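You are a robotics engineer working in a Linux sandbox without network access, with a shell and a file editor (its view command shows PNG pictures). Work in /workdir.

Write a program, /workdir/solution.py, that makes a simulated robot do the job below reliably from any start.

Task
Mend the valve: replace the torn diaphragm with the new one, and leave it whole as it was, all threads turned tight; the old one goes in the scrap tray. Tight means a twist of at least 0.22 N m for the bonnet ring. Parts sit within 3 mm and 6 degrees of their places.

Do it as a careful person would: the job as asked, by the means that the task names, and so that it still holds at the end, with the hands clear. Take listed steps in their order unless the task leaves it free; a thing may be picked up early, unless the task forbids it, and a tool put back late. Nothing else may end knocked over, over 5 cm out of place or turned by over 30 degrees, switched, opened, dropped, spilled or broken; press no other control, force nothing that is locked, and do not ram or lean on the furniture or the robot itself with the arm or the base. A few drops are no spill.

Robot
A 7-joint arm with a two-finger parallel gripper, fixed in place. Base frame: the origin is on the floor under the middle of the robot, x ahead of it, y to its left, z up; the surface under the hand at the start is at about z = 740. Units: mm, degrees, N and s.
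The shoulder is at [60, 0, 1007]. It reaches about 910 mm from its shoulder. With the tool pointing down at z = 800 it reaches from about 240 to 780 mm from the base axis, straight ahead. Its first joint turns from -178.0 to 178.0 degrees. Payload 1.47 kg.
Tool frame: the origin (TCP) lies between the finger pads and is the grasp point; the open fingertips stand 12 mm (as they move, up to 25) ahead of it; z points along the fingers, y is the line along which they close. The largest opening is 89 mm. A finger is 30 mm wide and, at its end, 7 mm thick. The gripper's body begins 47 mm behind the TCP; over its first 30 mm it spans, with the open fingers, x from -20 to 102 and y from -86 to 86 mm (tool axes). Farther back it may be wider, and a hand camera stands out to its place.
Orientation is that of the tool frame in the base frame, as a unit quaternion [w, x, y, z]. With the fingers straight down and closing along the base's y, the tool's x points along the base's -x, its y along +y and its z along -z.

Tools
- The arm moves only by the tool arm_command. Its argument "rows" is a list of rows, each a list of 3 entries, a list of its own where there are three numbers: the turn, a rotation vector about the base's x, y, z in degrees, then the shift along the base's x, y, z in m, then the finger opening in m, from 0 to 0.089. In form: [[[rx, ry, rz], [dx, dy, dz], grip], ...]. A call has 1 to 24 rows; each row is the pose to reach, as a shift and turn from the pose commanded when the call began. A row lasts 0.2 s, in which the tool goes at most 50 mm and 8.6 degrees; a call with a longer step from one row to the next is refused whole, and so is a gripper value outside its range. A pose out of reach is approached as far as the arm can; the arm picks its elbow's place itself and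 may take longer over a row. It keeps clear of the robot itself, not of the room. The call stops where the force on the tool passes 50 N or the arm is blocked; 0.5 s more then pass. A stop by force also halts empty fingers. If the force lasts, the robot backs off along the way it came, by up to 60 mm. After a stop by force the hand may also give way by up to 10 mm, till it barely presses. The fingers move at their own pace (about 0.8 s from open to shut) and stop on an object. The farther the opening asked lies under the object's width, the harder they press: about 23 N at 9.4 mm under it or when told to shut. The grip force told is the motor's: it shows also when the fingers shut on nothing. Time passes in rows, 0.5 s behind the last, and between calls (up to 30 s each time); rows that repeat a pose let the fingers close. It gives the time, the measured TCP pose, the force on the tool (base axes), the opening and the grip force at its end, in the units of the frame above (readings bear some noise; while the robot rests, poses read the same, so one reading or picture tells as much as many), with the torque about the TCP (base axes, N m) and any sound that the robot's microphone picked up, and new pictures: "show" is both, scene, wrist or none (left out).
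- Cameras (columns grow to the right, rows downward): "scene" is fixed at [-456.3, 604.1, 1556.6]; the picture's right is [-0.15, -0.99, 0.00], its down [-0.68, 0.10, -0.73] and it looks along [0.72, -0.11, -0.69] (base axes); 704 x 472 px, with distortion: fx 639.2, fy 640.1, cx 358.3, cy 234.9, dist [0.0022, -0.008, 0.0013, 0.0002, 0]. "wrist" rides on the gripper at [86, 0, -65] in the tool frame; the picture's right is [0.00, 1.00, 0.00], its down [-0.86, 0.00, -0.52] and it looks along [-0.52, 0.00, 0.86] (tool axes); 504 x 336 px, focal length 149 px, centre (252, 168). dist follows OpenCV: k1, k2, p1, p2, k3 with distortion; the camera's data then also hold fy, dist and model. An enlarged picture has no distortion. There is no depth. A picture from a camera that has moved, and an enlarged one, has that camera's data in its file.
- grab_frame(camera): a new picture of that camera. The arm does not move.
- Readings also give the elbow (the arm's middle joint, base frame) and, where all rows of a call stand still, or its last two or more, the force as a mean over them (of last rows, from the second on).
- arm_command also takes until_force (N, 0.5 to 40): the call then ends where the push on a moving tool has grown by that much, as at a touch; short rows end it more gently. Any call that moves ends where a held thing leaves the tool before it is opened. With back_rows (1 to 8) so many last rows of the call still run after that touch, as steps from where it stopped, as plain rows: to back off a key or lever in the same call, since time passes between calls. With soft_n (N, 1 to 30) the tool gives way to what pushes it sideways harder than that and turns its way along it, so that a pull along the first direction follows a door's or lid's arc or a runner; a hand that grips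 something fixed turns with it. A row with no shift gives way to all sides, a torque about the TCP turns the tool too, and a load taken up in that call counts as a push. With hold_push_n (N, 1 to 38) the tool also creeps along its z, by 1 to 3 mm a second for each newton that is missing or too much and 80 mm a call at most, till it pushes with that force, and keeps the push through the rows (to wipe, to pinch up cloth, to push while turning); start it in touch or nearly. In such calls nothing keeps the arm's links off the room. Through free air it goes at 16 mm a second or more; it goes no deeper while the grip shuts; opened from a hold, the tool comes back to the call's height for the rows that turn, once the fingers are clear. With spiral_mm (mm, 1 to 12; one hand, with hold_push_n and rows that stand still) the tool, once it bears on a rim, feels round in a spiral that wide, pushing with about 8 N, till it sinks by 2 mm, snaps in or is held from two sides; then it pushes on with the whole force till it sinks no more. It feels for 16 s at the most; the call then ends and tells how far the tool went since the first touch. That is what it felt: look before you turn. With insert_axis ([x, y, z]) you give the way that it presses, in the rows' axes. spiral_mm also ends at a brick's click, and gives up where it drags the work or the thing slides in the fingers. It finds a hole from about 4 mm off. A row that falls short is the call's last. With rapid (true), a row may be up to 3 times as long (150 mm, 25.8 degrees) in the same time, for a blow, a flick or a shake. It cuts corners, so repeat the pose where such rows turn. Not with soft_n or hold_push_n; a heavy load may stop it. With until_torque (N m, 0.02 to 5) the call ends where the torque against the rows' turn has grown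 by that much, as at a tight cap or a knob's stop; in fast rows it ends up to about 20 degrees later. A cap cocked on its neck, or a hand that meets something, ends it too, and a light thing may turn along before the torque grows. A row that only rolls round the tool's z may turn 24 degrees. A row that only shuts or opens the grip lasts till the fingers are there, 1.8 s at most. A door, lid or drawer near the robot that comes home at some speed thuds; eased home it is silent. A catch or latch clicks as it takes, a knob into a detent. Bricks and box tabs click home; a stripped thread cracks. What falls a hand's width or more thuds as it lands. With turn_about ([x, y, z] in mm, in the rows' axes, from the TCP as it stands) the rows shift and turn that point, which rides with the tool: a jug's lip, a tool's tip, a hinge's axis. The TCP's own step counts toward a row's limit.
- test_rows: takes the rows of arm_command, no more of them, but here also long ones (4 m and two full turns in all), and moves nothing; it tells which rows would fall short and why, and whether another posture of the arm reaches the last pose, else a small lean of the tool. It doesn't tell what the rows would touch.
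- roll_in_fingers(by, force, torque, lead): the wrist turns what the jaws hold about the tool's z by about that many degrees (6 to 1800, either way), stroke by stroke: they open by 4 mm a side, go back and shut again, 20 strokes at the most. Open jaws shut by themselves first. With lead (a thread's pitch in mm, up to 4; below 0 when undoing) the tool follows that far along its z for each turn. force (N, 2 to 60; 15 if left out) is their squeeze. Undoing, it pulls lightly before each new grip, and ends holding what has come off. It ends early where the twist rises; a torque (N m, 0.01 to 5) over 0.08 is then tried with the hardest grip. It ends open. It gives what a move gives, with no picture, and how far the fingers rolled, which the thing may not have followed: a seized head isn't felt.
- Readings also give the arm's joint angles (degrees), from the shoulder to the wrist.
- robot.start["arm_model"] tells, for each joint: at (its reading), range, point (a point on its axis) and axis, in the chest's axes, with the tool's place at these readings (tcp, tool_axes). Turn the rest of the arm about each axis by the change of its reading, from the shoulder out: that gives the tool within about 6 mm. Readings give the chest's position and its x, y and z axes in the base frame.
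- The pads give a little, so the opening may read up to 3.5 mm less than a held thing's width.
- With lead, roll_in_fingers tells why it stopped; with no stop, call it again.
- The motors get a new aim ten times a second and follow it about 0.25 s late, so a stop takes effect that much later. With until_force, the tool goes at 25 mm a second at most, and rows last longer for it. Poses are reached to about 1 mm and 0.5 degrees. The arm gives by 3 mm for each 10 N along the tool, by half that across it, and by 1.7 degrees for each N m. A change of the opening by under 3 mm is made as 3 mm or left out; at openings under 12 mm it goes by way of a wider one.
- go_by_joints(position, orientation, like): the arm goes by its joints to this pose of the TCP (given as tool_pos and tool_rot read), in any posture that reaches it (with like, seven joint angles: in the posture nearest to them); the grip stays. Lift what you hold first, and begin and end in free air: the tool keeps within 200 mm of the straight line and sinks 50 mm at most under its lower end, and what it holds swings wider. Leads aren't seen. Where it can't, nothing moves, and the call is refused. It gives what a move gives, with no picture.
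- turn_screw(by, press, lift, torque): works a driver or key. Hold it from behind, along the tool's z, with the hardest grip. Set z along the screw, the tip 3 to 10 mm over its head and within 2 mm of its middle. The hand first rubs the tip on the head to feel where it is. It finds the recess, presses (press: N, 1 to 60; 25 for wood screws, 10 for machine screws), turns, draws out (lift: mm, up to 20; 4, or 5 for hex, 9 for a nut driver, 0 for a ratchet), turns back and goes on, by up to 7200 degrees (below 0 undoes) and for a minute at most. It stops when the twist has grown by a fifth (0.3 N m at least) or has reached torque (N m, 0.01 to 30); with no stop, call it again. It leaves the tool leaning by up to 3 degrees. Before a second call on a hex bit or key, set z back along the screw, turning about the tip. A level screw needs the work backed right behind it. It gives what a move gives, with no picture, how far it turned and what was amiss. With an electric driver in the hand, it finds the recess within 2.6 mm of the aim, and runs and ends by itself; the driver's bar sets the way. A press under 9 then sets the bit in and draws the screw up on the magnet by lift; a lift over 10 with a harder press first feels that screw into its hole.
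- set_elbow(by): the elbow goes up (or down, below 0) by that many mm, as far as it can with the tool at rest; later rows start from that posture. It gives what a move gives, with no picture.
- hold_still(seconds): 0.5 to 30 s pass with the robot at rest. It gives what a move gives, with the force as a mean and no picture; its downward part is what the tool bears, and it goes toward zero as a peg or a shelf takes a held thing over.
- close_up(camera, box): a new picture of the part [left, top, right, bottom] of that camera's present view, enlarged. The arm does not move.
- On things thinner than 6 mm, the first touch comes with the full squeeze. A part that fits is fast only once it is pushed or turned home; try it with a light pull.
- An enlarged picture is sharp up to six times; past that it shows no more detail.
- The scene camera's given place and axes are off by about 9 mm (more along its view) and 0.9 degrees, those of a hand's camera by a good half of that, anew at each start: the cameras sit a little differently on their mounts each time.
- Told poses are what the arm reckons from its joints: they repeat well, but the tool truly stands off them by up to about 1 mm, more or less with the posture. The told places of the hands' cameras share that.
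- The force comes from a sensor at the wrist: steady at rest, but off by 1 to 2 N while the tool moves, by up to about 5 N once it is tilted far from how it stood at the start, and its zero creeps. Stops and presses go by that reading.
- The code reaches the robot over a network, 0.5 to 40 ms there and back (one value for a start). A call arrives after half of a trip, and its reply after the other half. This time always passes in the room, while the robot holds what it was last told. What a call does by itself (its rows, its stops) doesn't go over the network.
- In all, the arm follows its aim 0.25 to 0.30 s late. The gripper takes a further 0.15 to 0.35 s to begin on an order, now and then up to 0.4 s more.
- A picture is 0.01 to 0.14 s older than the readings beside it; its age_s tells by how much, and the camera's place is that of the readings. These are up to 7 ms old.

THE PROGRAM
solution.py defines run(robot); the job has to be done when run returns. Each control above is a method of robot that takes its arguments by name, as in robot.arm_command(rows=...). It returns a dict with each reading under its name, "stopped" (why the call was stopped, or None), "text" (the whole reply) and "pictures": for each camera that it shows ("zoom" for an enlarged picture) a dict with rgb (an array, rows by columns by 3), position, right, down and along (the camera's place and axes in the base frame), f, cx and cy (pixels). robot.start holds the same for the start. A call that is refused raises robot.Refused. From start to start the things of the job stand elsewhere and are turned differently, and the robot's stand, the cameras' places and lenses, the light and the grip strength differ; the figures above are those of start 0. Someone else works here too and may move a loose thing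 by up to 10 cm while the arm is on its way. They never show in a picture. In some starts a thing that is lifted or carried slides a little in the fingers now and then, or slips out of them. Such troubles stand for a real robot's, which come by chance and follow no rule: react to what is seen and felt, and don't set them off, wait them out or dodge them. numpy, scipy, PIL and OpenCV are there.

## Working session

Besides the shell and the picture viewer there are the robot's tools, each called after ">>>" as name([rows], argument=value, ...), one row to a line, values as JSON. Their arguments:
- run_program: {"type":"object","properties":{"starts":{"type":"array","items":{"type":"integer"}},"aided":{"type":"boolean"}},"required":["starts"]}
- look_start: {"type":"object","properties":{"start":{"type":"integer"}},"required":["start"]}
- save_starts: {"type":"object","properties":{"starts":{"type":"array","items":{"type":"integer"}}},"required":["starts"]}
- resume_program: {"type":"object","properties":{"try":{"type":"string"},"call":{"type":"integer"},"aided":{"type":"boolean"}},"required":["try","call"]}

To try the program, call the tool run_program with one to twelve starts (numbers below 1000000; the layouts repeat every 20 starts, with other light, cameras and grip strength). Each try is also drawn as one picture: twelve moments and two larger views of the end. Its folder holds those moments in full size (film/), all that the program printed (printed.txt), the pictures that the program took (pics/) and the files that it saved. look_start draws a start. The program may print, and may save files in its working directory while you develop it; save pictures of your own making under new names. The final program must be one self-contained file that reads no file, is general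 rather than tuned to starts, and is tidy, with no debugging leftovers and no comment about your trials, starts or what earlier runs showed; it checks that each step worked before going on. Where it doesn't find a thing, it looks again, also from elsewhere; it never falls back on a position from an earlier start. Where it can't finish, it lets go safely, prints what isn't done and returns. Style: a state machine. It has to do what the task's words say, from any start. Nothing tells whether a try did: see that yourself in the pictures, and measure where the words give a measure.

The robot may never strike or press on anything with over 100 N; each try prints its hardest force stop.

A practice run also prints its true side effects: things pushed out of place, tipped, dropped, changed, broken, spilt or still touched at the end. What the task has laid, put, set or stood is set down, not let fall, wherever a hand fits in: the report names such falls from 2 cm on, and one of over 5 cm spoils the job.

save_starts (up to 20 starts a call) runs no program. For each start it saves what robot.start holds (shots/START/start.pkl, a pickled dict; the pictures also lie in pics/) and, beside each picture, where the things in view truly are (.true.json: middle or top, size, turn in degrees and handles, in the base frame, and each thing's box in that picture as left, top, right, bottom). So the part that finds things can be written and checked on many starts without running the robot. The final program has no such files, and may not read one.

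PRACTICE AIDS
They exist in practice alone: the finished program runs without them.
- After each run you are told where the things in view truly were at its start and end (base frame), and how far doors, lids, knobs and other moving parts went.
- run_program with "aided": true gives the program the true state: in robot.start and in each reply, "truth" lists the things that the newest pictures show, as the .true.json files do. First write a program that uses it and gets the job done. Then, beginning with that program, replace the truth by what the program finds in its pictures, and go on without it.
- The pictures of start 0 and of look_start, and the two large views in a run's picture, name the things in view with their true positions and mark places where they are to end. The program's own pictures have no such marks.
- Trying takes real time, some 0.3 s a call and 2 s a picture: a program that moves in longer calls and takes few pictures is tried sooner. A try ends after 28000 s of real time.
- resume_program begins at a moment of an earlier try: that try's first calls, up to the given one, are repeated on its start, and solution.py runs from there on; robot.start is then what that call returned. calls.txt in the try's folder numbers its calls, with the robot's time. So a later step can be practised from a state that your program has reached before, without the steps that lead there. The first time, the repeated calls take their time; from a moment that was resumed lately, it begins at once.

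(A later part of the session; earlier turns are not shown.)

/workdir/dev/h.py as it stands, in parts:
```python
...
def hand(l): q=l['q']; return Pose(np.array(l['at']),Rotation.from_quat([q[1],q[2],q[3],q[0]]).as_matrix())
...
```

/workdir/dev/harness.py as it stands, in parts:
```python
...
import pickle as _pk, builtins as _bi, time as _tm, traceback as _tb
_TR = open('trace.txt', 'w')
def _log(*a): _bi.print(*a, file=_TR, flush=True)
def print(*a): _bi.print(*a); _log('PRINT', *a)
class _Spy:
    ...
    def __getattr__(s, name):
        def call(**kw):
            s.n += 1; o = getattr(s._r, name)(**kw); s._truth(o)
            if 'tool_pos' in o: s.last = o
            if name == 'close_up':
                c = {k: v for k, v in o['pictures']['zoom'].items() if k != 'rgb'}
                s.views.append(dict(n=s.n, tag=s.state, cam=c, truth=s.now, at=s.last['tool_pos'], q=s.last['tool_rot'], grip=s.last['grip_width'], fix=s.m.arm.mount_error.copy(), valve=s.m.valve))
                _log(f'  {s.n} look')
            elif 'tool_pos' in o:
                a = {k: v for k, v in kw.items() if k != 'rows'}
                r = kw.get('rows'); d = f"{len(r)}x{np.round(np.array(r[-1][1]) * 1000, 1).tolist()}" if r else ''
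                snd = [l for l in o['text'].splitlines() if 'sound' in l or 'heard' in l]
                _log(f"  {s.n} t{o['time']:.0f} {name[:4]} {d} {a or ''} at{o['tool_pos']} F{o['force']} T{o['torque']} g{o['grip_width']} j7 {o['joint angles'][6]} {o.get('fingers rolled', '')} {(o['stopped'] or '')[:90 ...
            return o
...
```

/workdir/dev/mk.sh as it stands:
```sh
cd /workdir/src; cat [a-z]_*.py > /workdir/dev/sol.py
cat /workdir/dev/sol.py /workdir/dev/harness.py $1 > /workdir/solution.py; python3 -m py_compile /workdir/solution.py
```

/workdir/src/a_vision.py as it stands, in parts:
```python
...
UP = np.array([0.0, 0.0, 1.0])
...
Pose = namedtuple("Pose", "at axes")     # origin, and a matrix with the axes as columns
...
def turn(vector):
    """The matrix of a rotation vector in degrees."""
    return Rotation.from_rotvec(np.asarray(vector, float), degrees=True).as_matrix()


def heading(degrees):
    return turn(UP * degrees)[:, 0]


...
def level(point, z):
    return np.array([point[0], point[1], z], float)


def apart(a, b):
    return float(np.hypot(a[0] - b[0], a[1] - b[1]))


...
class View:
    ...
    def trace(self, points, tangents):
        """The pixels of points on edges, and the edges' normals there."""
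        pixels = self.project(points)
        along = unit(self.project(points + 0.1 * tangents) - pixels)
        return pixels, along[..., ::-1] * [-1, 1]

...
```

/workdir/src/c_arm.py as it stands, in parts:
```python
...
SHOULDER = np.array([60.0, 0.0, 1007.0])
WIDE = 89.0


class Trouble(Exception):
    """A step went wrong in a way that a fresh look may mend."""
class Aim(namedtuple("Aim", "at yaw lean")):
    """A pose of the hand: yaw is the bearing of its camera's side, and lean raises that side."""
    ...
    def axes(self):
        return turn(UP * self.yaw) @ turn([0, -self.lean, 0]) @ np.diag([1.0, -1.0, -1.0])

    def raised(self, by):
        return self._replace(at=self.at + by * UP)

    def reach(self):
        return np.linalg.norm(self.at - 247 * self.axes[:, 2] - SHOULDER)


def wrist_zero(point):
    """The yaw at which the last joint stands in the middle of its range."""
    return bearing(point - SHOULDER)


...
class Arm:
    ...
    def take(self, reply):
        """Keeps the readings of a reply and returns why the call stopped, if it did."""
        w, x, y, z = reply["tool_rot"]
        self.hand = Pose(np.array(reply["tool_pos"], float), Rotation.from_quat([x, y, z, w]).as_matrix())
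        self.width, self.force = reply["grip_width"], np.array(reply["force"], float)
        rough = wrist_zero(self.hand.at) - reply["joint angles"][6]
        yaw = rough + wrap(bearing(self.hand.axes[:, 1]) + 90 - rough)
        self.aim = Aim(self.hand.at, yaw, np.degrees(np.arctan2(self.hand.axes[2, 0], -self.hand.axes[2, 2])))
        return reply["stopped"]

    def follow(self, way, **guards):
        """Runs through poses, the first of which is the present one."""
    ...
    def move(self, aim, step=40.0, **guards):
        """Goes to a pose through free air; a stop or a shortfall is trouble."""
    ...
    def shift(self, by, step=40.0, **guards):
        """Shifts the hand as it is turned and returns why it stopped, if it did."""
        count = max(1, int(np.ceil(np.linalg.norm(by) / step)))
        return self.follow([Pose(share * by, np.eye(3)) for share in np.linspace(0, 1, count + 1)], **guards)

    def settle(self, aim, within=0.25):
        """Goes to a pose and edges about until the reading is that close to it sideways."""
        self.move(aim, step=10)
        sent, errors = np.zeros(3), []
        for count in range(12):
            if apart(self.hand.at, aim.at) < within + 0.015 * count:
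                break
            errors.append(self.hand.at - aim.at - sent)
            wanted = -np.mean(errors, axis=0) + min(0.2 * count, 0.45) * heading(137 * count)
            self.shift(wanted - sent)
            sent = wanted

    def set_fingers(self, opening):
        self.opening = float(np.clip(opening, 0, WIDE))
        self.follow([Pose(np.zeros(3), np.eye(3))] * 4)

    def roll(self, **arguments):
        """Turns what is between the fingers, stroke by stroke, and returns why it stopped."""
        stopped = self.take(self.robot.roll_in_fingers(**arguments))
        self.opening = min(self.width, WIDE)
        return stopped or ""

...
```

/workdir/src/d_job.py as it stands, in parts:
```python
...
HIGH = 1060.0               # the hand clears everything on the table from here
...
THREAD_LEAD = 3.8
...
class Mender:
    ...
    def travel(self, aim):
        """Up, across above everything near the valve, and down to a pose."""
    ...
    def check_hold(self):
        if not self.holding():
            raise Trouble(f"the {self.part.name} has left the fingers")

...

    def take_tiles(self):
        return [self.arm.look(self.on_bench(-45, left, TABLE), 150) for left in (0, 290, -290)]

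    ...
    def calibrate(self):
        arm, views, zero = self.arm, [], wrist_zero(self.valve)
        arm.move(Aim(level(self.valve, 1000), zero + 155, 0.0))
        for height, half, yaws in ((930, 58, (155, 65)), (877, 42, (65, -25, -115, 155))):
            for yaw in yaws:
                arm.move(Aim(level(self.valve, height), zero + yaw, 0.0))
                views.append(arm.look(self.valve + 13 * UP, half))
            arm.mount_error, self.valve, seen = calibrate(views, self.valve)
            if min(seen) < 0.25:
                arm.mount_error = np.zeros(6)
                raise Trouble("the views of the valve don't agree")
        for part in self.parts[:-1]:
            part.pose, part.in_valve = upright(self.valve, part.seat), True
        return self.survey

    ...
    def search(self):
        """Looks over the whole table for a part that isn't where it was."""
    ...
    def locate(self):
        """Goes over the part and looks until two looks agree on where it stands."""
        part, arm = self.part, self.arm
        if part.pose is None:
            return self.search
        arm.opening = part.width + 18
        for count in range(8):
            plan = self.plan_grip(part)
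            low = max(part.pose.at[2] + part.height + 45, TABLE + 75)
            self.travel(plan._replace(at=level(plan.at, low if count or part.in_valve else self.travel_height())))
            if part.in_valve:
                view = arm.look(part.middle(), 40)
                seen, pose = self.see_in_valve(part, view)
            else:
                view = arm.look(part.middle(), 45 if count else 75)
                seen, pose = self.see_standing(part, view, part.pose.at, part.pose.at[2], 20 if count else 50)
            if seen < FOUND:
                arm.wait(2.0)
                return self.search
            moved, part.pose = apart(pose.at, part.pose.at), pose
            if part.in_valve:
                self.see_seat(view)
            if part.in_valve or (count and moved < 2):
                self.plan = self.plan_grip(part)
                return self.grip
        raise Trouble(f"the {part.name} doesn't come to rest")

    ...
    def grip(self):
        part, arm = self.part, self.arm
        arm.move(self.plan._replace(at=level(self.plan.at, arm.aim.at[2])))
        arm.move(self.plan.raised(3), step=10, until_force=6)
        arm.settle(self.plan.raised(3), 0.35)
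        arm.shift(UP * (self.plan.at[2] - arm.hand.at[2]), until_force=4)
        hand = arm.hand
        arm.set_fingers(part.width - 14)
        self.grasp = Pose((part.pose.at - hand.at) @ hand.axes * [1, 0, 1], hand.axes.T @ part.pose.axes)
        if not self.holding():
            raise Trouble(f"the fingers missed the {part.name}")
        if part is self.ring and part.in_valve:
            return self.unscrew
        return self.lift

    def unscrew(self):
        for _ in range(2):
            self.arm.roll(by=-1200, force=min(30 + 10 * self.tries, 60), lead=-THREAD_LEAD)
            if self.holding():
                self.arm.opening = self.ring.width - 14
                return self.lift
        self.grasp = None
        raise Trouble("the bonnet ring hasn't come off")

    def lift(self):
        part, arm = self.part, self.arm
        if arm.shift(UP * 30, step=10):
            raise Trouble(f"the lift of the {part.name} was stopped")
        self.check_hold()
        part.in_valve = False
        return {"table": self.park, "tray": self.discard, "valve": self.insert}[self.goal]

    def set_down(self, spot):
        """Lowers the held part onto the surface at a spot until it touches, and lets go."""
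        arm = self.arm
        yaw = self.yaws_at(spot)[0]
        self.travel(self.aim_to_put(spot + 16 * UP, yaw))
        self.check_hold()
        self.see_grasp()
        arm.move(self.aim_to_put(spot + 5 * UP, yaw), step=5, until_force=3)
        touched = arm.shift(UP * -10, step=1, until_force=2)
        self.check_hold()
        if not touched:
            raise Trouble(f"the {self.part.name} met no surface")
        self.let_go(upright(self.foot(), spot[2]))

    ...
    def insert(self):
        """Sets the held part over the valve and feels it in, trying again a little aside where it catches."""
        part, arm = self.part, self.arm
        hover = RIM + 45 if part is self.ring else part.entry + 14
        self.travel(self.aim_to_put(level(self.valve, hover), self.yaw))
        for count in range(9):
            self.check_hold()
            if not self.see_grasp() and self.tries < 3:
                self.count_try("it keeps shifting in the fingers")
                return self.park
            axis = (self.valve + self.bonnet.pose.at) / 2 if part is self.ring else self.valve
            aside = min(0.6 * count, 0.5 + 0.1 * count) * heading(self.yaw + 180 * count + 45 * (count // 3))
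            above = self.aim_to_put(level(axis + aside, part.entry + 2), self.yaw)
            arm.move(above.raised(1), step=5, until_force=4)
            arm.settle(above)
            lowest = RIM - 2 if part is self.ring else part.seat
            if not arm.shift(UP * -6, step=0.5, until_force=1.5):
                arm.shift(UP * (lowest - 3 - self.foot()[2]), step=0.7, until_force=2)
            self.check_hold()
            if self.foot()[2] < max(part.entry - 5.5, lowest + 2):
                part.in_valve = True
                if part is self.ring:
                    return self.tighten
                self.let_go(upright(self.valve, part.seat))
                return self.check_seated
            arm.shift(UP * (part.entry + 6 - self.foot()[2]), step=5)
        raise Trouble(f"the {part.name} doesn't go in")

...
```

```bash
cd /workdir/src; python3 - <<'E'
s=open('c_arm.py').read()
a=s.index("    def settle("); b=s.index("    def set_fingers")
s=s[:a]+'''    def settle(self, aim, ahead, within):
        """Goes to a pose, then swings from the wrist, whose steps are the finest, to centre a point ahead of it."""
        self.move(aim, step=10)
        sent, errors = np.zeros(3), []
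        for count in range(6):
            miss = level(self.hand.at - aim.at + ahead * (self.hand.axes - aim.axes)[:, 2], 0)
            if np.linalg.norm(miss) < within + 0.03 * count:
                break
            errors.append(miss - sent)
            wanted = -np.mean(errors, axis=0) + min(0.1 * count, 0.25) * heading(137 * count)
            swing = np.cross(self.hand.axes[:, 2], wanted - sent) / (WRIST + ahead)
            self.follow([STILL, Pose(np.cross(swing, WRIST * self.hand.axes[:, 2]), turn(np.degrees(swing)))])
            sent = wanted

    def twisted(self):
        return abs(self.joints[2]) > 20

    def untwist(self):
        """Brings the elbow back into the upright plane through the hand, where the wrist rolls freely."""
        x, y, z, w = Rotation.from_matrix(self.hand.axes).as_quat()
        zero = wrist_zero(self.hand.at)
        self.take(self.robot.go_by_joints(position=self.hand.at.tolist(), orientation=[w, x, y, z],
                                          like=[zero, 0, 0, 110, 0, 70, zero - self.aim.yaw]))

'''+s[b:]
s=s.replace("WIDE = 89.0\n","WRIST = 247.0               # from the TCP back to the wrist's pivot\nWIDE = 89.0\nSTILL = Pose(np.zeros(3), np.eye(3))\n")
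s=s.replace("self.at - 247 * self.axes","self.at - WRIST * self.axes")
s=s.replace("self.follow([Pose(np.zeros(3), np.eye(3))] * 4)","self.follow([STILL] * 4)")
s=s.replace('''self.width, self.force = reply["grip_width"], np.array(reply["force"], float)
        rough = wrist_zero(self.hand.at) - reply["joint angles"][6]''','''self.width, self.joints = reply["grip_width"], reply["joint angles"]
        rough = wrist_zero(self.hand.at) - self.joints[6]''')
open('c_arm.py','w').write(s)
s=open('d_job.py').read()
s=s.replace("arm.settle(self.plan.raised(3), 0.35)","arm.settle(self.plan.raised(3), 15, 0.35 if part.in_valve else 0.6)")
s=s.replace("arm.settle(above)","arm.settle(above, self.grasp.at[2], 0.25)")
s=s.replace("level(axis + aside, part.entry + 2)","level(axis + aside, part.entry + 1)")
s=s.replace('''    def take_tiles(self):''','''    def straighten(self):
        """Puts the arm's posture right, high above the table and back from the valve."""
        zero = wrist_zero(self.valve)
        at = level(SHOULDER + min(apart(self.valve, SHOULDER) - 60, 450) * heading(zero), HIGH)
        self.travel(Aim(at, zero + 140, 0.0))
        self.arm.untwist()

    def take_tiles(self):''')
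s=s.replace('''        arm, views, zero = self.arm, [], wrist_zero(self.valve)
''','''        arm, views, zero = self.arm, [], wrist_zero(self.valve)
        self.straighten()
''')
s=s.replace('''        arm.opening = part.width + 18
        for count''','''        arm.opening = part.width + 18
        if arm.twisted():
            self.straighten()
        for count''')
a=s.index("    def unscrew("); b=s.index("    def set_down")
s=s[:a]+'''    def unscrew(self):
        self.grasp, grasp = None, self.grasp
        for _ in range(4):
            if "come off" in self.arm.roll(by=-1200, force=min(30 + 10 * self.tries, 60), lead=-THREAD_LEAD):
                self.grasp, self.arm.opening = grasp, self.ring.width - 14
                return self.lift
        raise Trouble("the bonnet ring hasn't come off")

    def lift(self):
        part, arm = self.part, self.arm
        stopped = arm.shift(UP * 30, step=10, until_force=20)
        self.check_hold()
        if stopped:
            self.grasp = None
            raise Trouble(f"the {part.name} holds fast")
        part.in_valve = False
        return {"table": self.park, "tray": self.discard, "valve": self.insert}[self.goal]

'''+s[b:]
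open('d_job.py','w').write(s)
s=open('../dev/harness.py').read()
s=s.replace("j7 {o['joint angles'][6]}","J{np.round(o['joint angles']).astype(int)[[1, 2, 4, 6]].tolist()}")
s=s.replace("_TR = open","np.set_printoptions(suppress=True)\n_TR = open")
open('../dev/harness.py','w').write(s)
E
sh ../dev/mk.sh; cat > ../dev/st.py <<'E'
import sys,re,glob
# summary of traces
for f in sorted(glob.glob(f'/workdir/runs/{sys.argv[1]}*/trace.txt'),key=lambda f:int(re.search(r'start(\d+)',f)[1])):
    T=open(f).read().splitlines(); out=[]; ins={}; cur=None; j3=0; q={}; rolls=[]
    for l in T:
        if l.startswith('STATE'):
            cur=l[6:].split(' -> ')[0]
            if cur.split()[0] in('search','recover','stand_up'): out.append(cur+'@'+l.split()[-1])
        m=re.search(r'J\[(-?\d+), (-?\d+)',l)
        if m: j3=max(j3,abs(int(m[2])))
        if "'until_force': 1.5" in l and cur.startswith('insert'): ins[cur[7:]]=ins.get(cur[7:],0)+1
        if 'see_grasp False' in l and cur.startswith('insert'): out.append('regrip '+cur[7:])
        if ' roll ' in l: rolls.append(re.search(r'\] (-?[\d.]+) ',l[l.index('J['):])[1].split('.')[0])
        if ' go_b ' in l: out.append('J')
        m=re.search(r'(see_\w+) .*q (-?[\d.]+)',l)
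        if m and m[1]!='see_seat' and not cur.startswith('search'): q[m[1][4:9]]=min(q.get(m[1][4:9],1),float(m[2]))
    print(f.split('/')[3],T[-1][4:].split(';')[0],'ins',''.join(str(v) for v in ins.values()),'j3',j3,'roll',','.join(rolls),q,out)
E
python3 ../dev/st.py 014
```

```text
Traceback (most recent call last):
  File "/workdir/src/../dev/st.py", line 13, in <module>
    if ' roll ' in l: rolls.append(re.search(r'\] (-?[\d.]+) ',l[l.index('J['):])[1].split('.')[0])
                                                                 ~~~~~~~^^^^^^
ValueError: substring not found
```

>>> run_program(starts=[1,3,4,5,6,7,9,10,11,15,18,19], aided=true)

```text
start 1: the program ran to its end; ended at 506 s after 280 calls; force stops 0; side effects: none; picture: runs/018_start1/film.png
truly, at the start (base frame, mm): new diaphragm middle [42.0, 570.0, 749.0], turned 137.0 degrees; valve bonnet middle [219.0, 502.0, 832.0], turned -45.0 degrees; bonnet ring middle [219.0, 502.0, 811.0], turned -45.0 degrees; scrap tray top [396.0, 283.0, 744.0], turned -45.0 degrees
truly, at the end (base frame, mm): valve bonnet middle [219.0, 502.0, 832.0], turned -45.0 degrees; bonnet ring middle [219.0, 502.0, 810.0], turned -49.0 degrees; torn diaphragm middle [396.0, 285.0, 753.0], turned -45.0 degrees; scrap tray top [396.0, 283.0, 744.0], turned -45.0 degrees; valve leaflet middle [203.0, 792.0, 873.0], turned -46.0 degrees; pickling jar leaflet middle [531.0, 503.0, 873.0], turned 135.0 degrees; scrap tray middle [396.0, 283.0, 750.0], turned -45.0 degrees
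The valve is mended.

start 3: the program ran to its end; ended at 518 s after 302 calls; force stops 0; side effects: none; picture: runs/018_start3/film.png
truly, at the start (base frame, mm): new diaphragm middle [55.0, 596.0, 749.0], turned -5.0 degrees; valve bonnet middle [219.0, 502.0, 832.0], turned -45.0 degrees; bonnet ring middle [219.0, 502.0, 811.0], turned -45.0 degrees; scrap tray top [133.0, 438.0, 744.0], turned -35.0 degrees; scrap tray middle [133.0, 438.0, 750.0], turned -35.0 degrees
truly, at the end (base frame, mm): valve bonnet middle [219.0, 502.0, 832.0], turned -26.0 degrees; bonnet ring middle [219.0, 502.0, 810.0], turned -50.0 degrees; torn diaphragm middle [133.0, 438.0, 753.0], turned -46.0 degrees; scrap tray top [133.0, 438.0, 744.0], turned -35.0 degrees; scrap tray middle [133.0, 438.0, 750.0], turned -35.0 degrees; valve leaflet middle [218.0, 812.0, 873.0], turned -45.0 degrees; pickling jar leaflet middle [531.0, 503.0, 873.0], turned 135.0 degrees
The valve is mended.

start 4: the program ran to its end; ended at 544 s after 330 calls; force stops 0; side effects: none; picture: runs/018_start4/film.png
truly, at the start (base frame, mm): new diaphragm middle [374.0, 229.0, 749.0], turned 129.0 degrees; valve bonnet middle [460.0, 150.0, 832.0], turned -90.0 degrees; bonnet ring middle [460.0, 150.0, 811.0], turned -90.0 degrees; scrap tray top [430.0, -130.0, 744.0], turned -90.0 degrees; valve leaflet middle [679.0, 370.0, 873.0], turned -90.0 degrees
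truly, at the end (base frame, mm): valve bonnet middle [460.0, 150.0, 832.0], turned -90.0 degrees; bonnet ring middle [460.0, 150.0, 811.0], turned -85.0 degrees; torn diaphragm middle [431.0, -130.0, 753.0], turned -103.0 degrees; scrap tray top [430.0, -130.0, 744.0], turned -90.0 degrees; valve leaflet middle [679.0, 370.0, 873.0], turned -90.0 degrees; pickling jar leaflet middle [681.0, -70.0, 873.0], turned 90.0 degrees; scrap tray middle [430.0, -130.0, 750.0], turned -90.0 degrees
grip: the fingers missed the bonnet ring
The valve is mended.

start 5: the program ran to its end; ended at 494 s after 268 calls; force stops 0; side effects: none; picture: runs/018_start5/film.png
truly, at the start (base frame, mm): new diaphragm middle [73.0, 535.0, 749.0], turned 8.0 degrees; valve bonnet middle [255.0, 537.0, 832.0], turned -45.0 degrees; bonnet ring middle [255.0, 537.0, 811.0], turned -45.0 degrees; scrap tray top [431.0, 318.0, 744.0], turned -45.0 degrees
truly, at the end (base frame, mm): valve bonnet middle [255.0, 538.0, 832.0], turned -43.0 degrees; bonnet ring middle [255.0, 537.0, 810.0], turned -49.0 degrees; torn diaphragm middle [431.0, 319.0, 753.0], turned -46.0 degrees; scrap tray top [431.0, 318.0, 744.0], turned -45.0 degrees; valve leaflet middle [229.0, 823.0, 873.0], turned -47.0 degrees; pickling jar leaflet middle [567.0, 538.0, 873.0], turned 135.0 degrees; scrap tray middle [431.0, 318.0, 750.0], turned -45.0 degrees
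The valve is mended.

start 6: the program ran to its end; ended at 503 s after 292 calls; force stops 0; side effects: none; picture: runs/018_start6/film.png
truly, at the start (base frame, mm): new diaphragm middle [398.0, 498.0, 749.0], turned 156.0 degrees; valve bonnet middle [460.0, 300.0, 832.0], turned -90.0 degrees; bonnet ring middle [460.0, 300.0, 811.0], turned -90.0 degrees; scrap tray top [430.0, 20.0, 744.0], turned -90.0 degrees
truly, at the end (base frame, mm): valve bonnet middle [460.0, 300.0, 832.0], turned -90.0 degrees; bonnet ring middle [460.0, 300.0, 810.0], turned -95.0 degrees; torn diaphragm middle [431.0, 21.0, 753.0], turned -90.0 degrees; scrap tray top [430.0, 20.0, 744.0], turned -90.0 degrees; pickling jar leaflet middle [681.0, 80.0, 873.0], turned 90.0 degrees; valve leaflet middle [712.0, 523.0, 873.0], turned -90.0 degrees; scrap tray middle [430.0, 20.0, 750.0], turned -90.0 degrees
The valve is mended.

start 7: the program ran to its end; ended at 517 s after 301 calls; force stops 0; side effects: none; picture: runs/018_start7/film.png
truly, at the start (base frame, mm): new diaphragm middle [101.0, 509.0, 749.0], turned -73.0 degrees; valve bonnet middle [113.0, 608.0, 832.0], turned -45.0 degrees; bonnet ring middle [113.0, 608.0, 811.0], turned -45.0 degrees; scrap tray top [290.0, 389.0, 744.0], turned -45.0 degrees; pickling jar leaflet middle [425.0, 609.0, 873.0], turned 135.0 degrees; scrap tray middle [290.0, 389.0, 750.0], turned -45.0 degrees
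truly, at the end (base frame, mm): valve bonnet middle [114.0, 608.0, 832.0], turned -44.0 degrees; bonnet ring middle [113.0, 608.0, 810.0], turned -49.0 degrees; torn diaphragm middle [289.0, 389.0, 753.0], turned -46.0 degrees; scrap tray top [290.0, 389.0, 744.0], turned -45.0 degrees; valve leaflet middle [112.0, 918.0, 873.0], turned -45.0 degrees; pickling jar leaflet middle [425.0, 609.0, 873.0], turned 135.0 degrees; scrap tray middle [290.0, 389.0, 750.0], turned -45.0 degrees
The valve is mended.

start 9: the program ran to its end; ended at 493 s after 271 calls; force stops 0; side effects: none; picture: runs/018_start9/film.png
truly, at the start (base frame, mm): new diaphragm middle [194.0, 544.0, 749.0], turned 152.0 degrees; valve bonnet middle [325.0, 537.0, 832.0], turned -45.0 degrees; bonnet ring middle [325.0, 537.0, 811.0], turned -45.0 degrees; scrap tray top [502.0, 318.0, 744.0], turned -45.0 degrees; scrap tray middle [502.0, 318.0, 750.0], turned -45.0 degrees; pickling jar leaflet middle [637.0, 538.0, 873.0], turned 135.0 degrees
truly, at the end (base frame, mm): valve bonnet middle [326.0, 537.0, 832.0], turned -44.0 degrees; bonnet ring middle [325.0, 537.0, 810.0], turned -50.0 degrees; torn diaphragm middle [502.0, 319.0, 753.0], turned -47.0 degrees; scrap tray top [502.0, 318.0, 744.0], turned -45.0 degrees; valve leaflet middle [325.0, 848.0, 873.0], turned -45.0 degrees; pickling jar leaflet middle [637.0, 538.0, 873.0], turned 135.0 degrees; scrap tray middle [502.0, 318.0, 750.0], turned -45.0 degrees
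The valve is mended.

start 10: the program ran to its end; ended at 516 s after 296 calls; force stops 0; side effects: none; picture: runs/018_start10/film.png
truly, at the start (base frame, mm): new diaphragm middle [536.0, 510.0, 749.0], turned -169.0 degrees; valve bonnet middle [460.0, 300.0, 832.0], turned -90.0 degrees; bonnet ring middle [460.0, 300.0, 811.0], turned -90.0 degrees; scrap tray top [430.0, 20.0, 744.0], turned -90.0 degrees; valve leaflet middle [679.0, 520.0, 873.0], turned -90.0 degrees; scrap tray middle [430.0, 20.0, 750.0], turned -90.0 degrees; pickling jar leaflet middle [681.0, 80.0, 873.0], turned 90.0 degrees
truly, at the end (base frame, mm): valve bonnet middle [459.0, 300.0, 832.0], turned -90.0 degrees; bonnet ring middle [460.0, 300.0, 810.0], turned -94.0 degrees; torn diaphragm middle [430.0, 20.0, 753.0], turned -91.0 degrees; scrap tray top [430.0, 20.0, 744.0], turned -90.0 degrees; valve leaflet middle [679.0, 520.0, 873.0], turned -90.0 degrees; pickling jar leaflet middle [681.0, 80.0, 873.0], turned 90.0 degrees; scrap tray middle [430.0, 20.0, 750.0], turned -90.0 degrees
The valve is mended.

start 11: the program ran to its end; ended at 483 s after 272 calls; force stops 0; side effects: none; picture: runs/018_start11/film.png
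truly, at the start (base frame, mm): new diaphragm middle [137.0, 374.0, 749.0], turned 57.0 degrees; valve bonnet middle [255.0, 467.0, 832.0], turned -45.0 degrees; bonnet ring middle [255.0, 467.0, 811.0], turned -45.0 degrees; scrap tray top [431.0, 247.0, 744.0], turned -45.0 degrees; pickling jar leaflet middle [567.0, 468.0, 873.0], turned 135.0 degrees; scrap tray middle [431.0, 247.0, 750.0], turned -45.0 degrees
truly, at the end (base frame, mm): valve bonnet middle [255.0, 467.0, 832.0], turned -43.0 degrees; bonnet ring middle [255.0, 467.0, 810.0], turned -137.0 degrees; torn diaphragm middle [431.0, 247.0, 753.0], turned -48.0 degrees; scrap tray top [431.0, 247.0, 744.0], turned -45.0 degrees; pickling jar leaflet middle [567.0, 468.0, 873.0], turned 135.0 degrees; valve leaflet middle [266.0, 792.0, 873.0], turned -45.0 degrees; scrap tray middle [431.0, 247.0, 750.0], turned -45.0 degrees
The valve is mended.

start 15: the program ran to its end; ended at 511 s after 292 calls; force stops 0; side effects: none; picture: runs/018_start15/film.png
truly, at the start (base frame, mm): new diaphragm middle [-11.0, 706.0, 749.0], turned -102.0 degrees; valve bonnet middle [149.0, 573.0, 832.0], turned -45.0 degrees; bonnet ring middle [149.0, 573.0, 811.0], turned -45.0 degrees; scrap tray top [325.0, 353.0, 744.0], turned -45.0 degrees; scrap tray middle [325.0, 353.0, 750.0], turned -45.0 degrees; pickling jar leaflet middle [461.0, 574.0, 873.0], turned 135.0 degrees
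truly, at the end (base frame, mm): valve bonnet middle [149.0, 573.0, 832.0], turned -45.0 degrees; bonnet ring middle [149.0, 573.0, 810.0], turned -50.0 degrees; torn diaphragm middle [325.0, 355.0, 753.0], turned -46.0 degrees; scrap tray top [325.0, 354.0, 744.0], turned -45.0 degrees; valve leaflet middle [148.0, 883.0, 873.0], turned -45.0 degrees; pickling jar leaflet middle [461.0, 574.0, 873.0], turned 135.0 degrees; scrap tray middle [325.0, 354.0, 750.0], turned -45.0 degrees
The valve is mended.

start 18: the program ran to its end; ended at 618 s after 369 calls; force stops 0; side effects: none; picture: runs/018_start18/film.png
truly, at the start (base frame, mm): new diaphragm middle [536.0, 247.0, 749.0], turned 132.0 degrees; valve bonnet middle [460.0, 250.0, 832.0], turned -90.0 degrees; bonnet ring middle [460.0, 250.0, 811.0], turned -90.0 degrees; scrap tray top [430.0, -30.0, 744.0], turned -90.0 degrees; scrap tray middle [430.0, -30.0, 750.0], turned -90.0 degrees; pickling jar leaflet middle [681.0, 30.0, 873.0], turned 90.0 degrees
truly, at the end (base frame, mm): valve bonnet middle [460.0, 250.0, 832.0], turned -89.0 degrees; bonnet ring middle [460.0, 250.0, 810.0], turned -94.0 degrees; torn diaphragm middle [431.0, -29.0, 753.0], turned -91.0 degrees; scrap tray top [430.0, -30.0, 744.0], turned -90.0 degrees; valve leaflet middle [679.0, 470.0, 873.0], turned -90.0 degrees; scrap tray middle [430.0, -30.0, 750.0], turned -90.0 degrees; pickling jar leaflet middle [725.0, 5.0, 873.0], turned 85.0 degrees
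grip: stopped in row 5: the arm was blocked; the commanded pose is now the measured one
The valve is mended.

start 19: the program ran to its end; ended at 507 s after 289 calls; force stops 0; side effects: none; picture: runs/018_start19/film.png
truly, at the start (base frame, mm): new diaphragm middle [64.0, 536.0, 749.0], turned -82.0 degrees; valve bonnet middle [255.0, 537.0, 832.0], turned -45.0 degrees; bonnet ring middle [255.0, 537.0, 811.0], turned -45.0 degrees; scrap tray top [431.0, 318.0, 744.0], turned -45.0 degrees
truly, at the end (base frame, mm): valve bonnet middle [255.0, 538.0, 832.0], turned -44.0 degrees; bonnet ring middle [255.0, 537.0, 810.0], turned -49.0 degrees; torn diaphragm middle [431.0, 318.0, 753.0], turned -45.0 degrees; scrap tray top [431.0, 318.0, 744.0], turned -45.0 degrees; valve leaflet middle [254.0, 848.0, 873.0], turned -45.0 degrees; pickling jar leaflet middle [567.0, 538.0, 873.0], turned 135.0 degrees; scrap tray middle [431.0, 318.0, 750.0], turned -45.0 degrees
The valve is mended.
```

```bash
cd /workdir; python3 dev/st.py 018; echo; grep -B14 -A8 "was blocked" runs/018_start18/trace.txt | head -34 | cut -c1-210
```

```text
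018_start1 280 calls 505.7 s ins 11111 j3 59 roll -760,-210,897 {'in_va': 0.53, 'grasp': 0.46, 'stand': 0.47} ['J', 'J']
018_start3 302 calls 517.7 s ins 13111 j3 62 roll -760,-210,891 {'in_va': 0.5, 'grasp': 0.41, 'stand': 0.39} ['J', 'J']
018_start4 330 calls 544.1 s ins 12311 j3 34 roll -740,-180,898 {'in_va': 0.51, 'grasp': 0.47, 'stand': 0.47} ['J', 'J', 'recover bonnet ring@290', 'search bonnet ring@293']
018_start5 268 calls 494.2 s ins 11111 j3 52 roll -780,-180,892 {'in_va': 0.51, 'grasp': 0.42, 'stand': 0.41} ['J', 'J']
018_start6 292 calls 502.9 s ins 11211 j3 66 roll -770,-210,902 {'in_va': 0.52, 'grasp': 0.48, 'stand': 0.46} ['J', 'J']
018_start7 301 calls 516.5 s ins 11221 j3 55 roll -790,-180,873 {'in_va': 0.5, 'grasp': 0.4, 'stand': 0.42} ['J', 'J']
018_start9 271 calls 492.7 s ins 11111 j3 46 roll -770,-180,901 {'in_va': 0.5, 'grasp': 0.45, 'stand': 0.47} ['J', 'J']
018_start10 296 calls 516.1 s ins 11111 j3 34 roll -950,909 {'in_va': 0.51, 'grasp': 0.46, 'stand': 0.46} ['J', 'J', 'regrip new diaphragm']
018_start11 272 calls 482.6 s ins 11111 j3 48 roll -930,959 {'in_va': 0.49, 'grasp': 0.44, 'stand': 0.4} ['J', 'J']
018_start15 292 calls 511.3 s ins 11111 j3 52 roll -790,-180,884 {'in_va': 0.52, 'grasp': 0.44, 'stand': 0.42} ['J', 'J', 'regrip new diaphragm']
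018_start18 369 calls 617.6 s ins 15311 j3 114 roll -760,-220,911 {'in_va': 0.5, 'grasp': 0.49, 'stand': 0.1} ['J', 'J', 'search new diaphragm@140', 'recover new diaphragm@155', 'J', 'regrip new diaphragm', 'J']
018_start19 289 calls 507.2 s ins 11311 j3 52 roll -780,-180,892 {'in_va': 0.48, 'grasp': 0.43, 'stand': 0.4} ['J', 'J']

  148 look
   see_standing q 0.81 at [550.7 159.3 740. ] tilt 0.0 TRUE [551.0, 160.0, 749.0] tilt 0 yaw 106.0 cpu 0.2
   see_standing q 0.81 at [547.7 160.3 744. ] tilt 0.0 TRUE [551.0, 160.0, 749.0] tilt 0 yaw 106.0 cpu 0.2
   see_standing q 0.58 at [541.4 163.  752. ] tilt 0.0 TRUE [551.0, 160.0, 749.0] tilt 0 yaw 106.0 cpu 0.2
STATE locate new diaphragm -> valve tries 1 call 148
  149 t278 arm_ 22x[69.2, -0.1, -0.5]  at[559.2, 161.0, 863.5] F[-0.2, 0.1, 0.0] T[-0.02, -0.01, 0.02] g29.2 J[34, -20, 13, 2]   
  150 look
   see_standing q 0.82 at [550.5 159.4 740. ] tilt 0.0 TRUE [551.0, 160.0, 749.0] tilt 0 yaw 106.0 cpu 0.2
  151 t279 arm_ 3x[-0.1, -2.2, 0.5]  at[558.9, 158.6, 863.9] F[-0.4, 0.6, 0.4] T[0.0, -0.08, 0.1] g29.2 J[33, -21, 16, 10]   
  152 t280 arm_ 3x[0.2, 0.2, -48.9]  at[559.1, 158.3, 815.5] F[-0.1, 0.1, 0.3] T[0.01, -0.01, 0.04] g29.2 J[37, -21, 19, 8]   
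  153 look
   see_standing q 0.83 at [550.4 159.4 740. ] tilt 0.0 TRUE [551.0, 160.0, 749.0] tilt 0 yaw 106.0 cpu 0.1
STATE grip new diaphragm -> valve tries 1 call 153
  154 t282 arm_ 2x[-0.1, 0.5, 0.0]  at[558.6, 159.4, 815.7] F[-0.4, 0.1, 0.2] T[-0.02, -0.06, 0.01] g29.2 J[37, -21, 19, 8]   
  155 t284 arm_ 5x[0.4, -0.6, -37.6] {'until_force': 6} at[559.8, 159.3, 779.5] F[0.0, 0.3, 0.3] T[-0.05, 0.0, 0.03] g29.2 J[41, -20, 20, 7]  stopped in row 5: the arm was blocked; the commanded pose is now the
PRINT grip: stopped in row 5: the arm was blocked; the commanded pose is now the measured one
STATE recover new diaphragm -> valve tries 2 call 155
  156 t286 hold  {'seconds': 1.5} at[560.1, 159.6, 779.8] F[-0.2, 0.1, 0.2] T[-0.02, -0.02, 0.02] g29.2 J[40, -20, 20, 7]   
  157 t287 arm_ 3x[0.0, 0.0, 0.0]  at[560.1, 159.6, 779.8] F[-0.1, 0.2, 0.3] T[-0.03, -0.01, 0.02] g29.2 J[40, -20, 20, 7]   
  158 t289 arm_ 5x[0.0, 0.0, 84.2]  at[560.1, 159.3, 863.4] F[-0.2, 0.6, -0.1] T[-0.08, -0.03, 0.05] g29.2 J[33, -21, 17, 9]   
STATE locate new diaphragm -> valve tries 2 call 158
  159 t294 arm_ 24x[-139.5, 54.4, 181.5]  at[420.7, 213.9, 1045.5] F[0.0, 0.1, 0.6] T[-0.01, 0.01, 0.01] g29.2 J[-13, -14, -5, -124]   
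  160 t295 arm_ 3x[-11.6, 4.5, 15.1]  at[409.1, 218.3, 1060.3] F[0.3, 0.0, 0.3] T[0.0, 0.05, 0.0] g29.2 J[-14, -14, -3, -137]   
  161 t296 go_b  {'position': [409.1, 218.3, 1060.3], 'orientation': [np.float64(0.0009996167204674642), np.float64(0.06897355371225503), np.float64(0.997617487026529), np.float64(0.0009996167204674642)], 'like
```

```bash
cd /workdir; echo S11; awk '/STATE insert bonnet ring/{f=1} f' runs/018_start11/trace.txt | grep -E "until|roll|see_" | cut -c1-230; echo S4; grep -B9 -A2 "PRINT grip" runs/018_start4/trace.txt | cut -c1-200;  awk '/STATE insert bonnet ring/{f=1} f' runs/018_start4/trace.txt | grep -E "until|roll|see_" | cut -c1-230
```

```text
S11
   see_grasp True grasp [-0.36 -0.18 24.68] pitch 0.2 foot [253.9 465.8 857. ] q 0.62 TRUE [254.0, 466.0, 868.0] tilt 0 yaw 136.0 cpu 0.5
  255 t396 arm_ 9x[0.3, 0.8, -35.0] {'until_force': 4} at[253.8, 467.5, 846.7] F[-0.1, 0.0, 0.1] T[0.02, 0.0, -0.02] g57.2 J[16, 16, -6, -122]   
  263 t405 arm_ 12x[0.0, 0.0, -6.0] {'until_force': 1.5} at[254.6, 466.2, 840.0] F[0.0, 0.0, 0.2] T[0.02, 0.01, -0.02] g57.2 J[17, 16, -6, -123]   
  264 t406 arm_ 12x[0.0, 0.0, -8.3] {'until_force': 2} at[253.4, 466.8, 836.7] F[0.1, -0.1, 0.1] T[0.03, 0.03, -0.02] g57.2 J[17, 16, -6, -123]  stopped in row 7: the force on the tool changed by as much as was asked; the commande
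  265 t469 roll  {'by': 1200, 'force': 20, 'lead': 3.8, 'torque': 0.35} at[253.5, 467.1, 825.9] F[0.2, -0.1, 0.1] T[0.04, 0.04, -0.03] g71.3 J[18, 10, -4, 91] 959.0 the twist at the wrist rose to the torque asked for 
   see_in_valve q 0.65 at [254.5 466.9 800.5] tilt 0.7 TRUE [255.0, 467.0, 810.0] tilt 0 yaw -137.0 cpu 0.2
S4
  284 t425 arm_ 4x[-0.4, 0.4, -72.4]  at[365.1, 134.5, 815.5] F[-0.7, -0.1, 0.4] T[0.01, -0.12, 0.01] g75.7 J[-10, 8, 3, -129]   
  285 look
   see_standing q 0.76 at [365.2 133.9 740. ] tilt 0.0 TRUE [365.0, 134.0, 751.0] tilt 0 yaw 94.0 cpu 0.1
STATE grip bonnet ring -> valve tries 0 call 285
  286 t426 arm_ 2x[0.1, -0.6, 0.0]  at[365.5, 133.6, 815.4] F[-0.7, -0.1, 0.5] T[0.02, -0.1, 0.01] g75.7 J[-10, 8, 2, -128]   
  287 t429 arm_ 6x[-0.3, 0.3, -47.3] {'until_force': 6} at[365.4, 134.4, 769.7] F[-1.1, 0.0, 5.2] T[-0.19, 0.06, -0.02] g76.4 J[0, 8, -1, -126]   
  288 t430 arm_ 2x[-0.2, -0.5, -1.6]  at[365.5, 134.3, 769.7] F[-1.7, 1.1, 8.2] T[-0.29, 0.12, -0.05] g76.4 J[0, 8, 0, -126]   
  289 t430 arm_ 1x[0.0, 0.0, -4.6] {'until_force': 4} at[365.6, 134.1, 769.9] F[-1.1, -0.1, 2.4] T[-0.07, -0.06, -0.02] g75.9 J[0, 8, 0, -127]  stopped in row 1: the force on the tool changed by as mu
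  290 t432 arm_ 3x[0.0, 0.0, 0.0]  at[365.0, 133.2, 769.6] F[-0.7, 0.0, 0.3] T[0.0, -0.1, 0.02] g43.9 J[0, 8, 1, -128]   
PRINT grip: the fingers missed the bonnet ring
STATE recover bonnet ring -> valve tries 1 call 290
  291 t434 hold  {'seconds': 1.5} at[365.1, 133.2, 769.6] F[-0.6, -0.2, 0.3] T[0.03, -0.09, 0.01] g43.9 J[0, 8, 1, -128]   
   see_grasp True grasp [ 0.28 -0.09 25.63] pitch 0.3 foot [460.  149.9 857.1] q 0.67 TRUE [460.0, 150.0, 868.0] tilt 0 yaw 96.0 cpu 0.4
  315 t462 arm_ 9x[0.4, -0.1, -35.1] {'until_force': 4} at[461.3, 149.9, 847.7] F[-0.8, -0.1, 0.2] T[0.02, -0.12, 0.02] g57.3 J[3, 5, 0, -130]   
  322 t470 arm_ 12x[0.0, 0.0, -6.0] {'until_force': 1.5} at[460.0, 150.1, 840.2] F[-0.7, 0.0, 0.0] T[0.0, -0.11, 0.02] g57.3 J[4, 5, 0, -130]   
  323 t472 arm_ 11x[0.0, 0.0, -7.6] {'until_force': 2} at[460.5, 149.7, 835.7] F[-0.5, 0.0, 0.3] T[0.05, -0.09, 0.03] g57.3 J[4, 5, 0, -130]  stopped in row 8: the force on the tool changed by as much as was asked; the commanded p
  324 t534 roll  {'by': 1200, 'force': 20, 'lead': 3.8, 'torque': 0.35} at[460.4, 149.9, 826.6] F[-0.8, -0.3, 0.1] T[0.04, -0.12, 0.01] g70.8 J[6, 8, 0, -2] 898.0 the twist at the wrist rose to the torque asked for 
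   see_in_valve q 0.72 at [460.  149.9 800.1] tilt 0.3 TRUE [460.0, 150.0, 811.0] tilt 0 yaw -85.0 cpu 0.3
```

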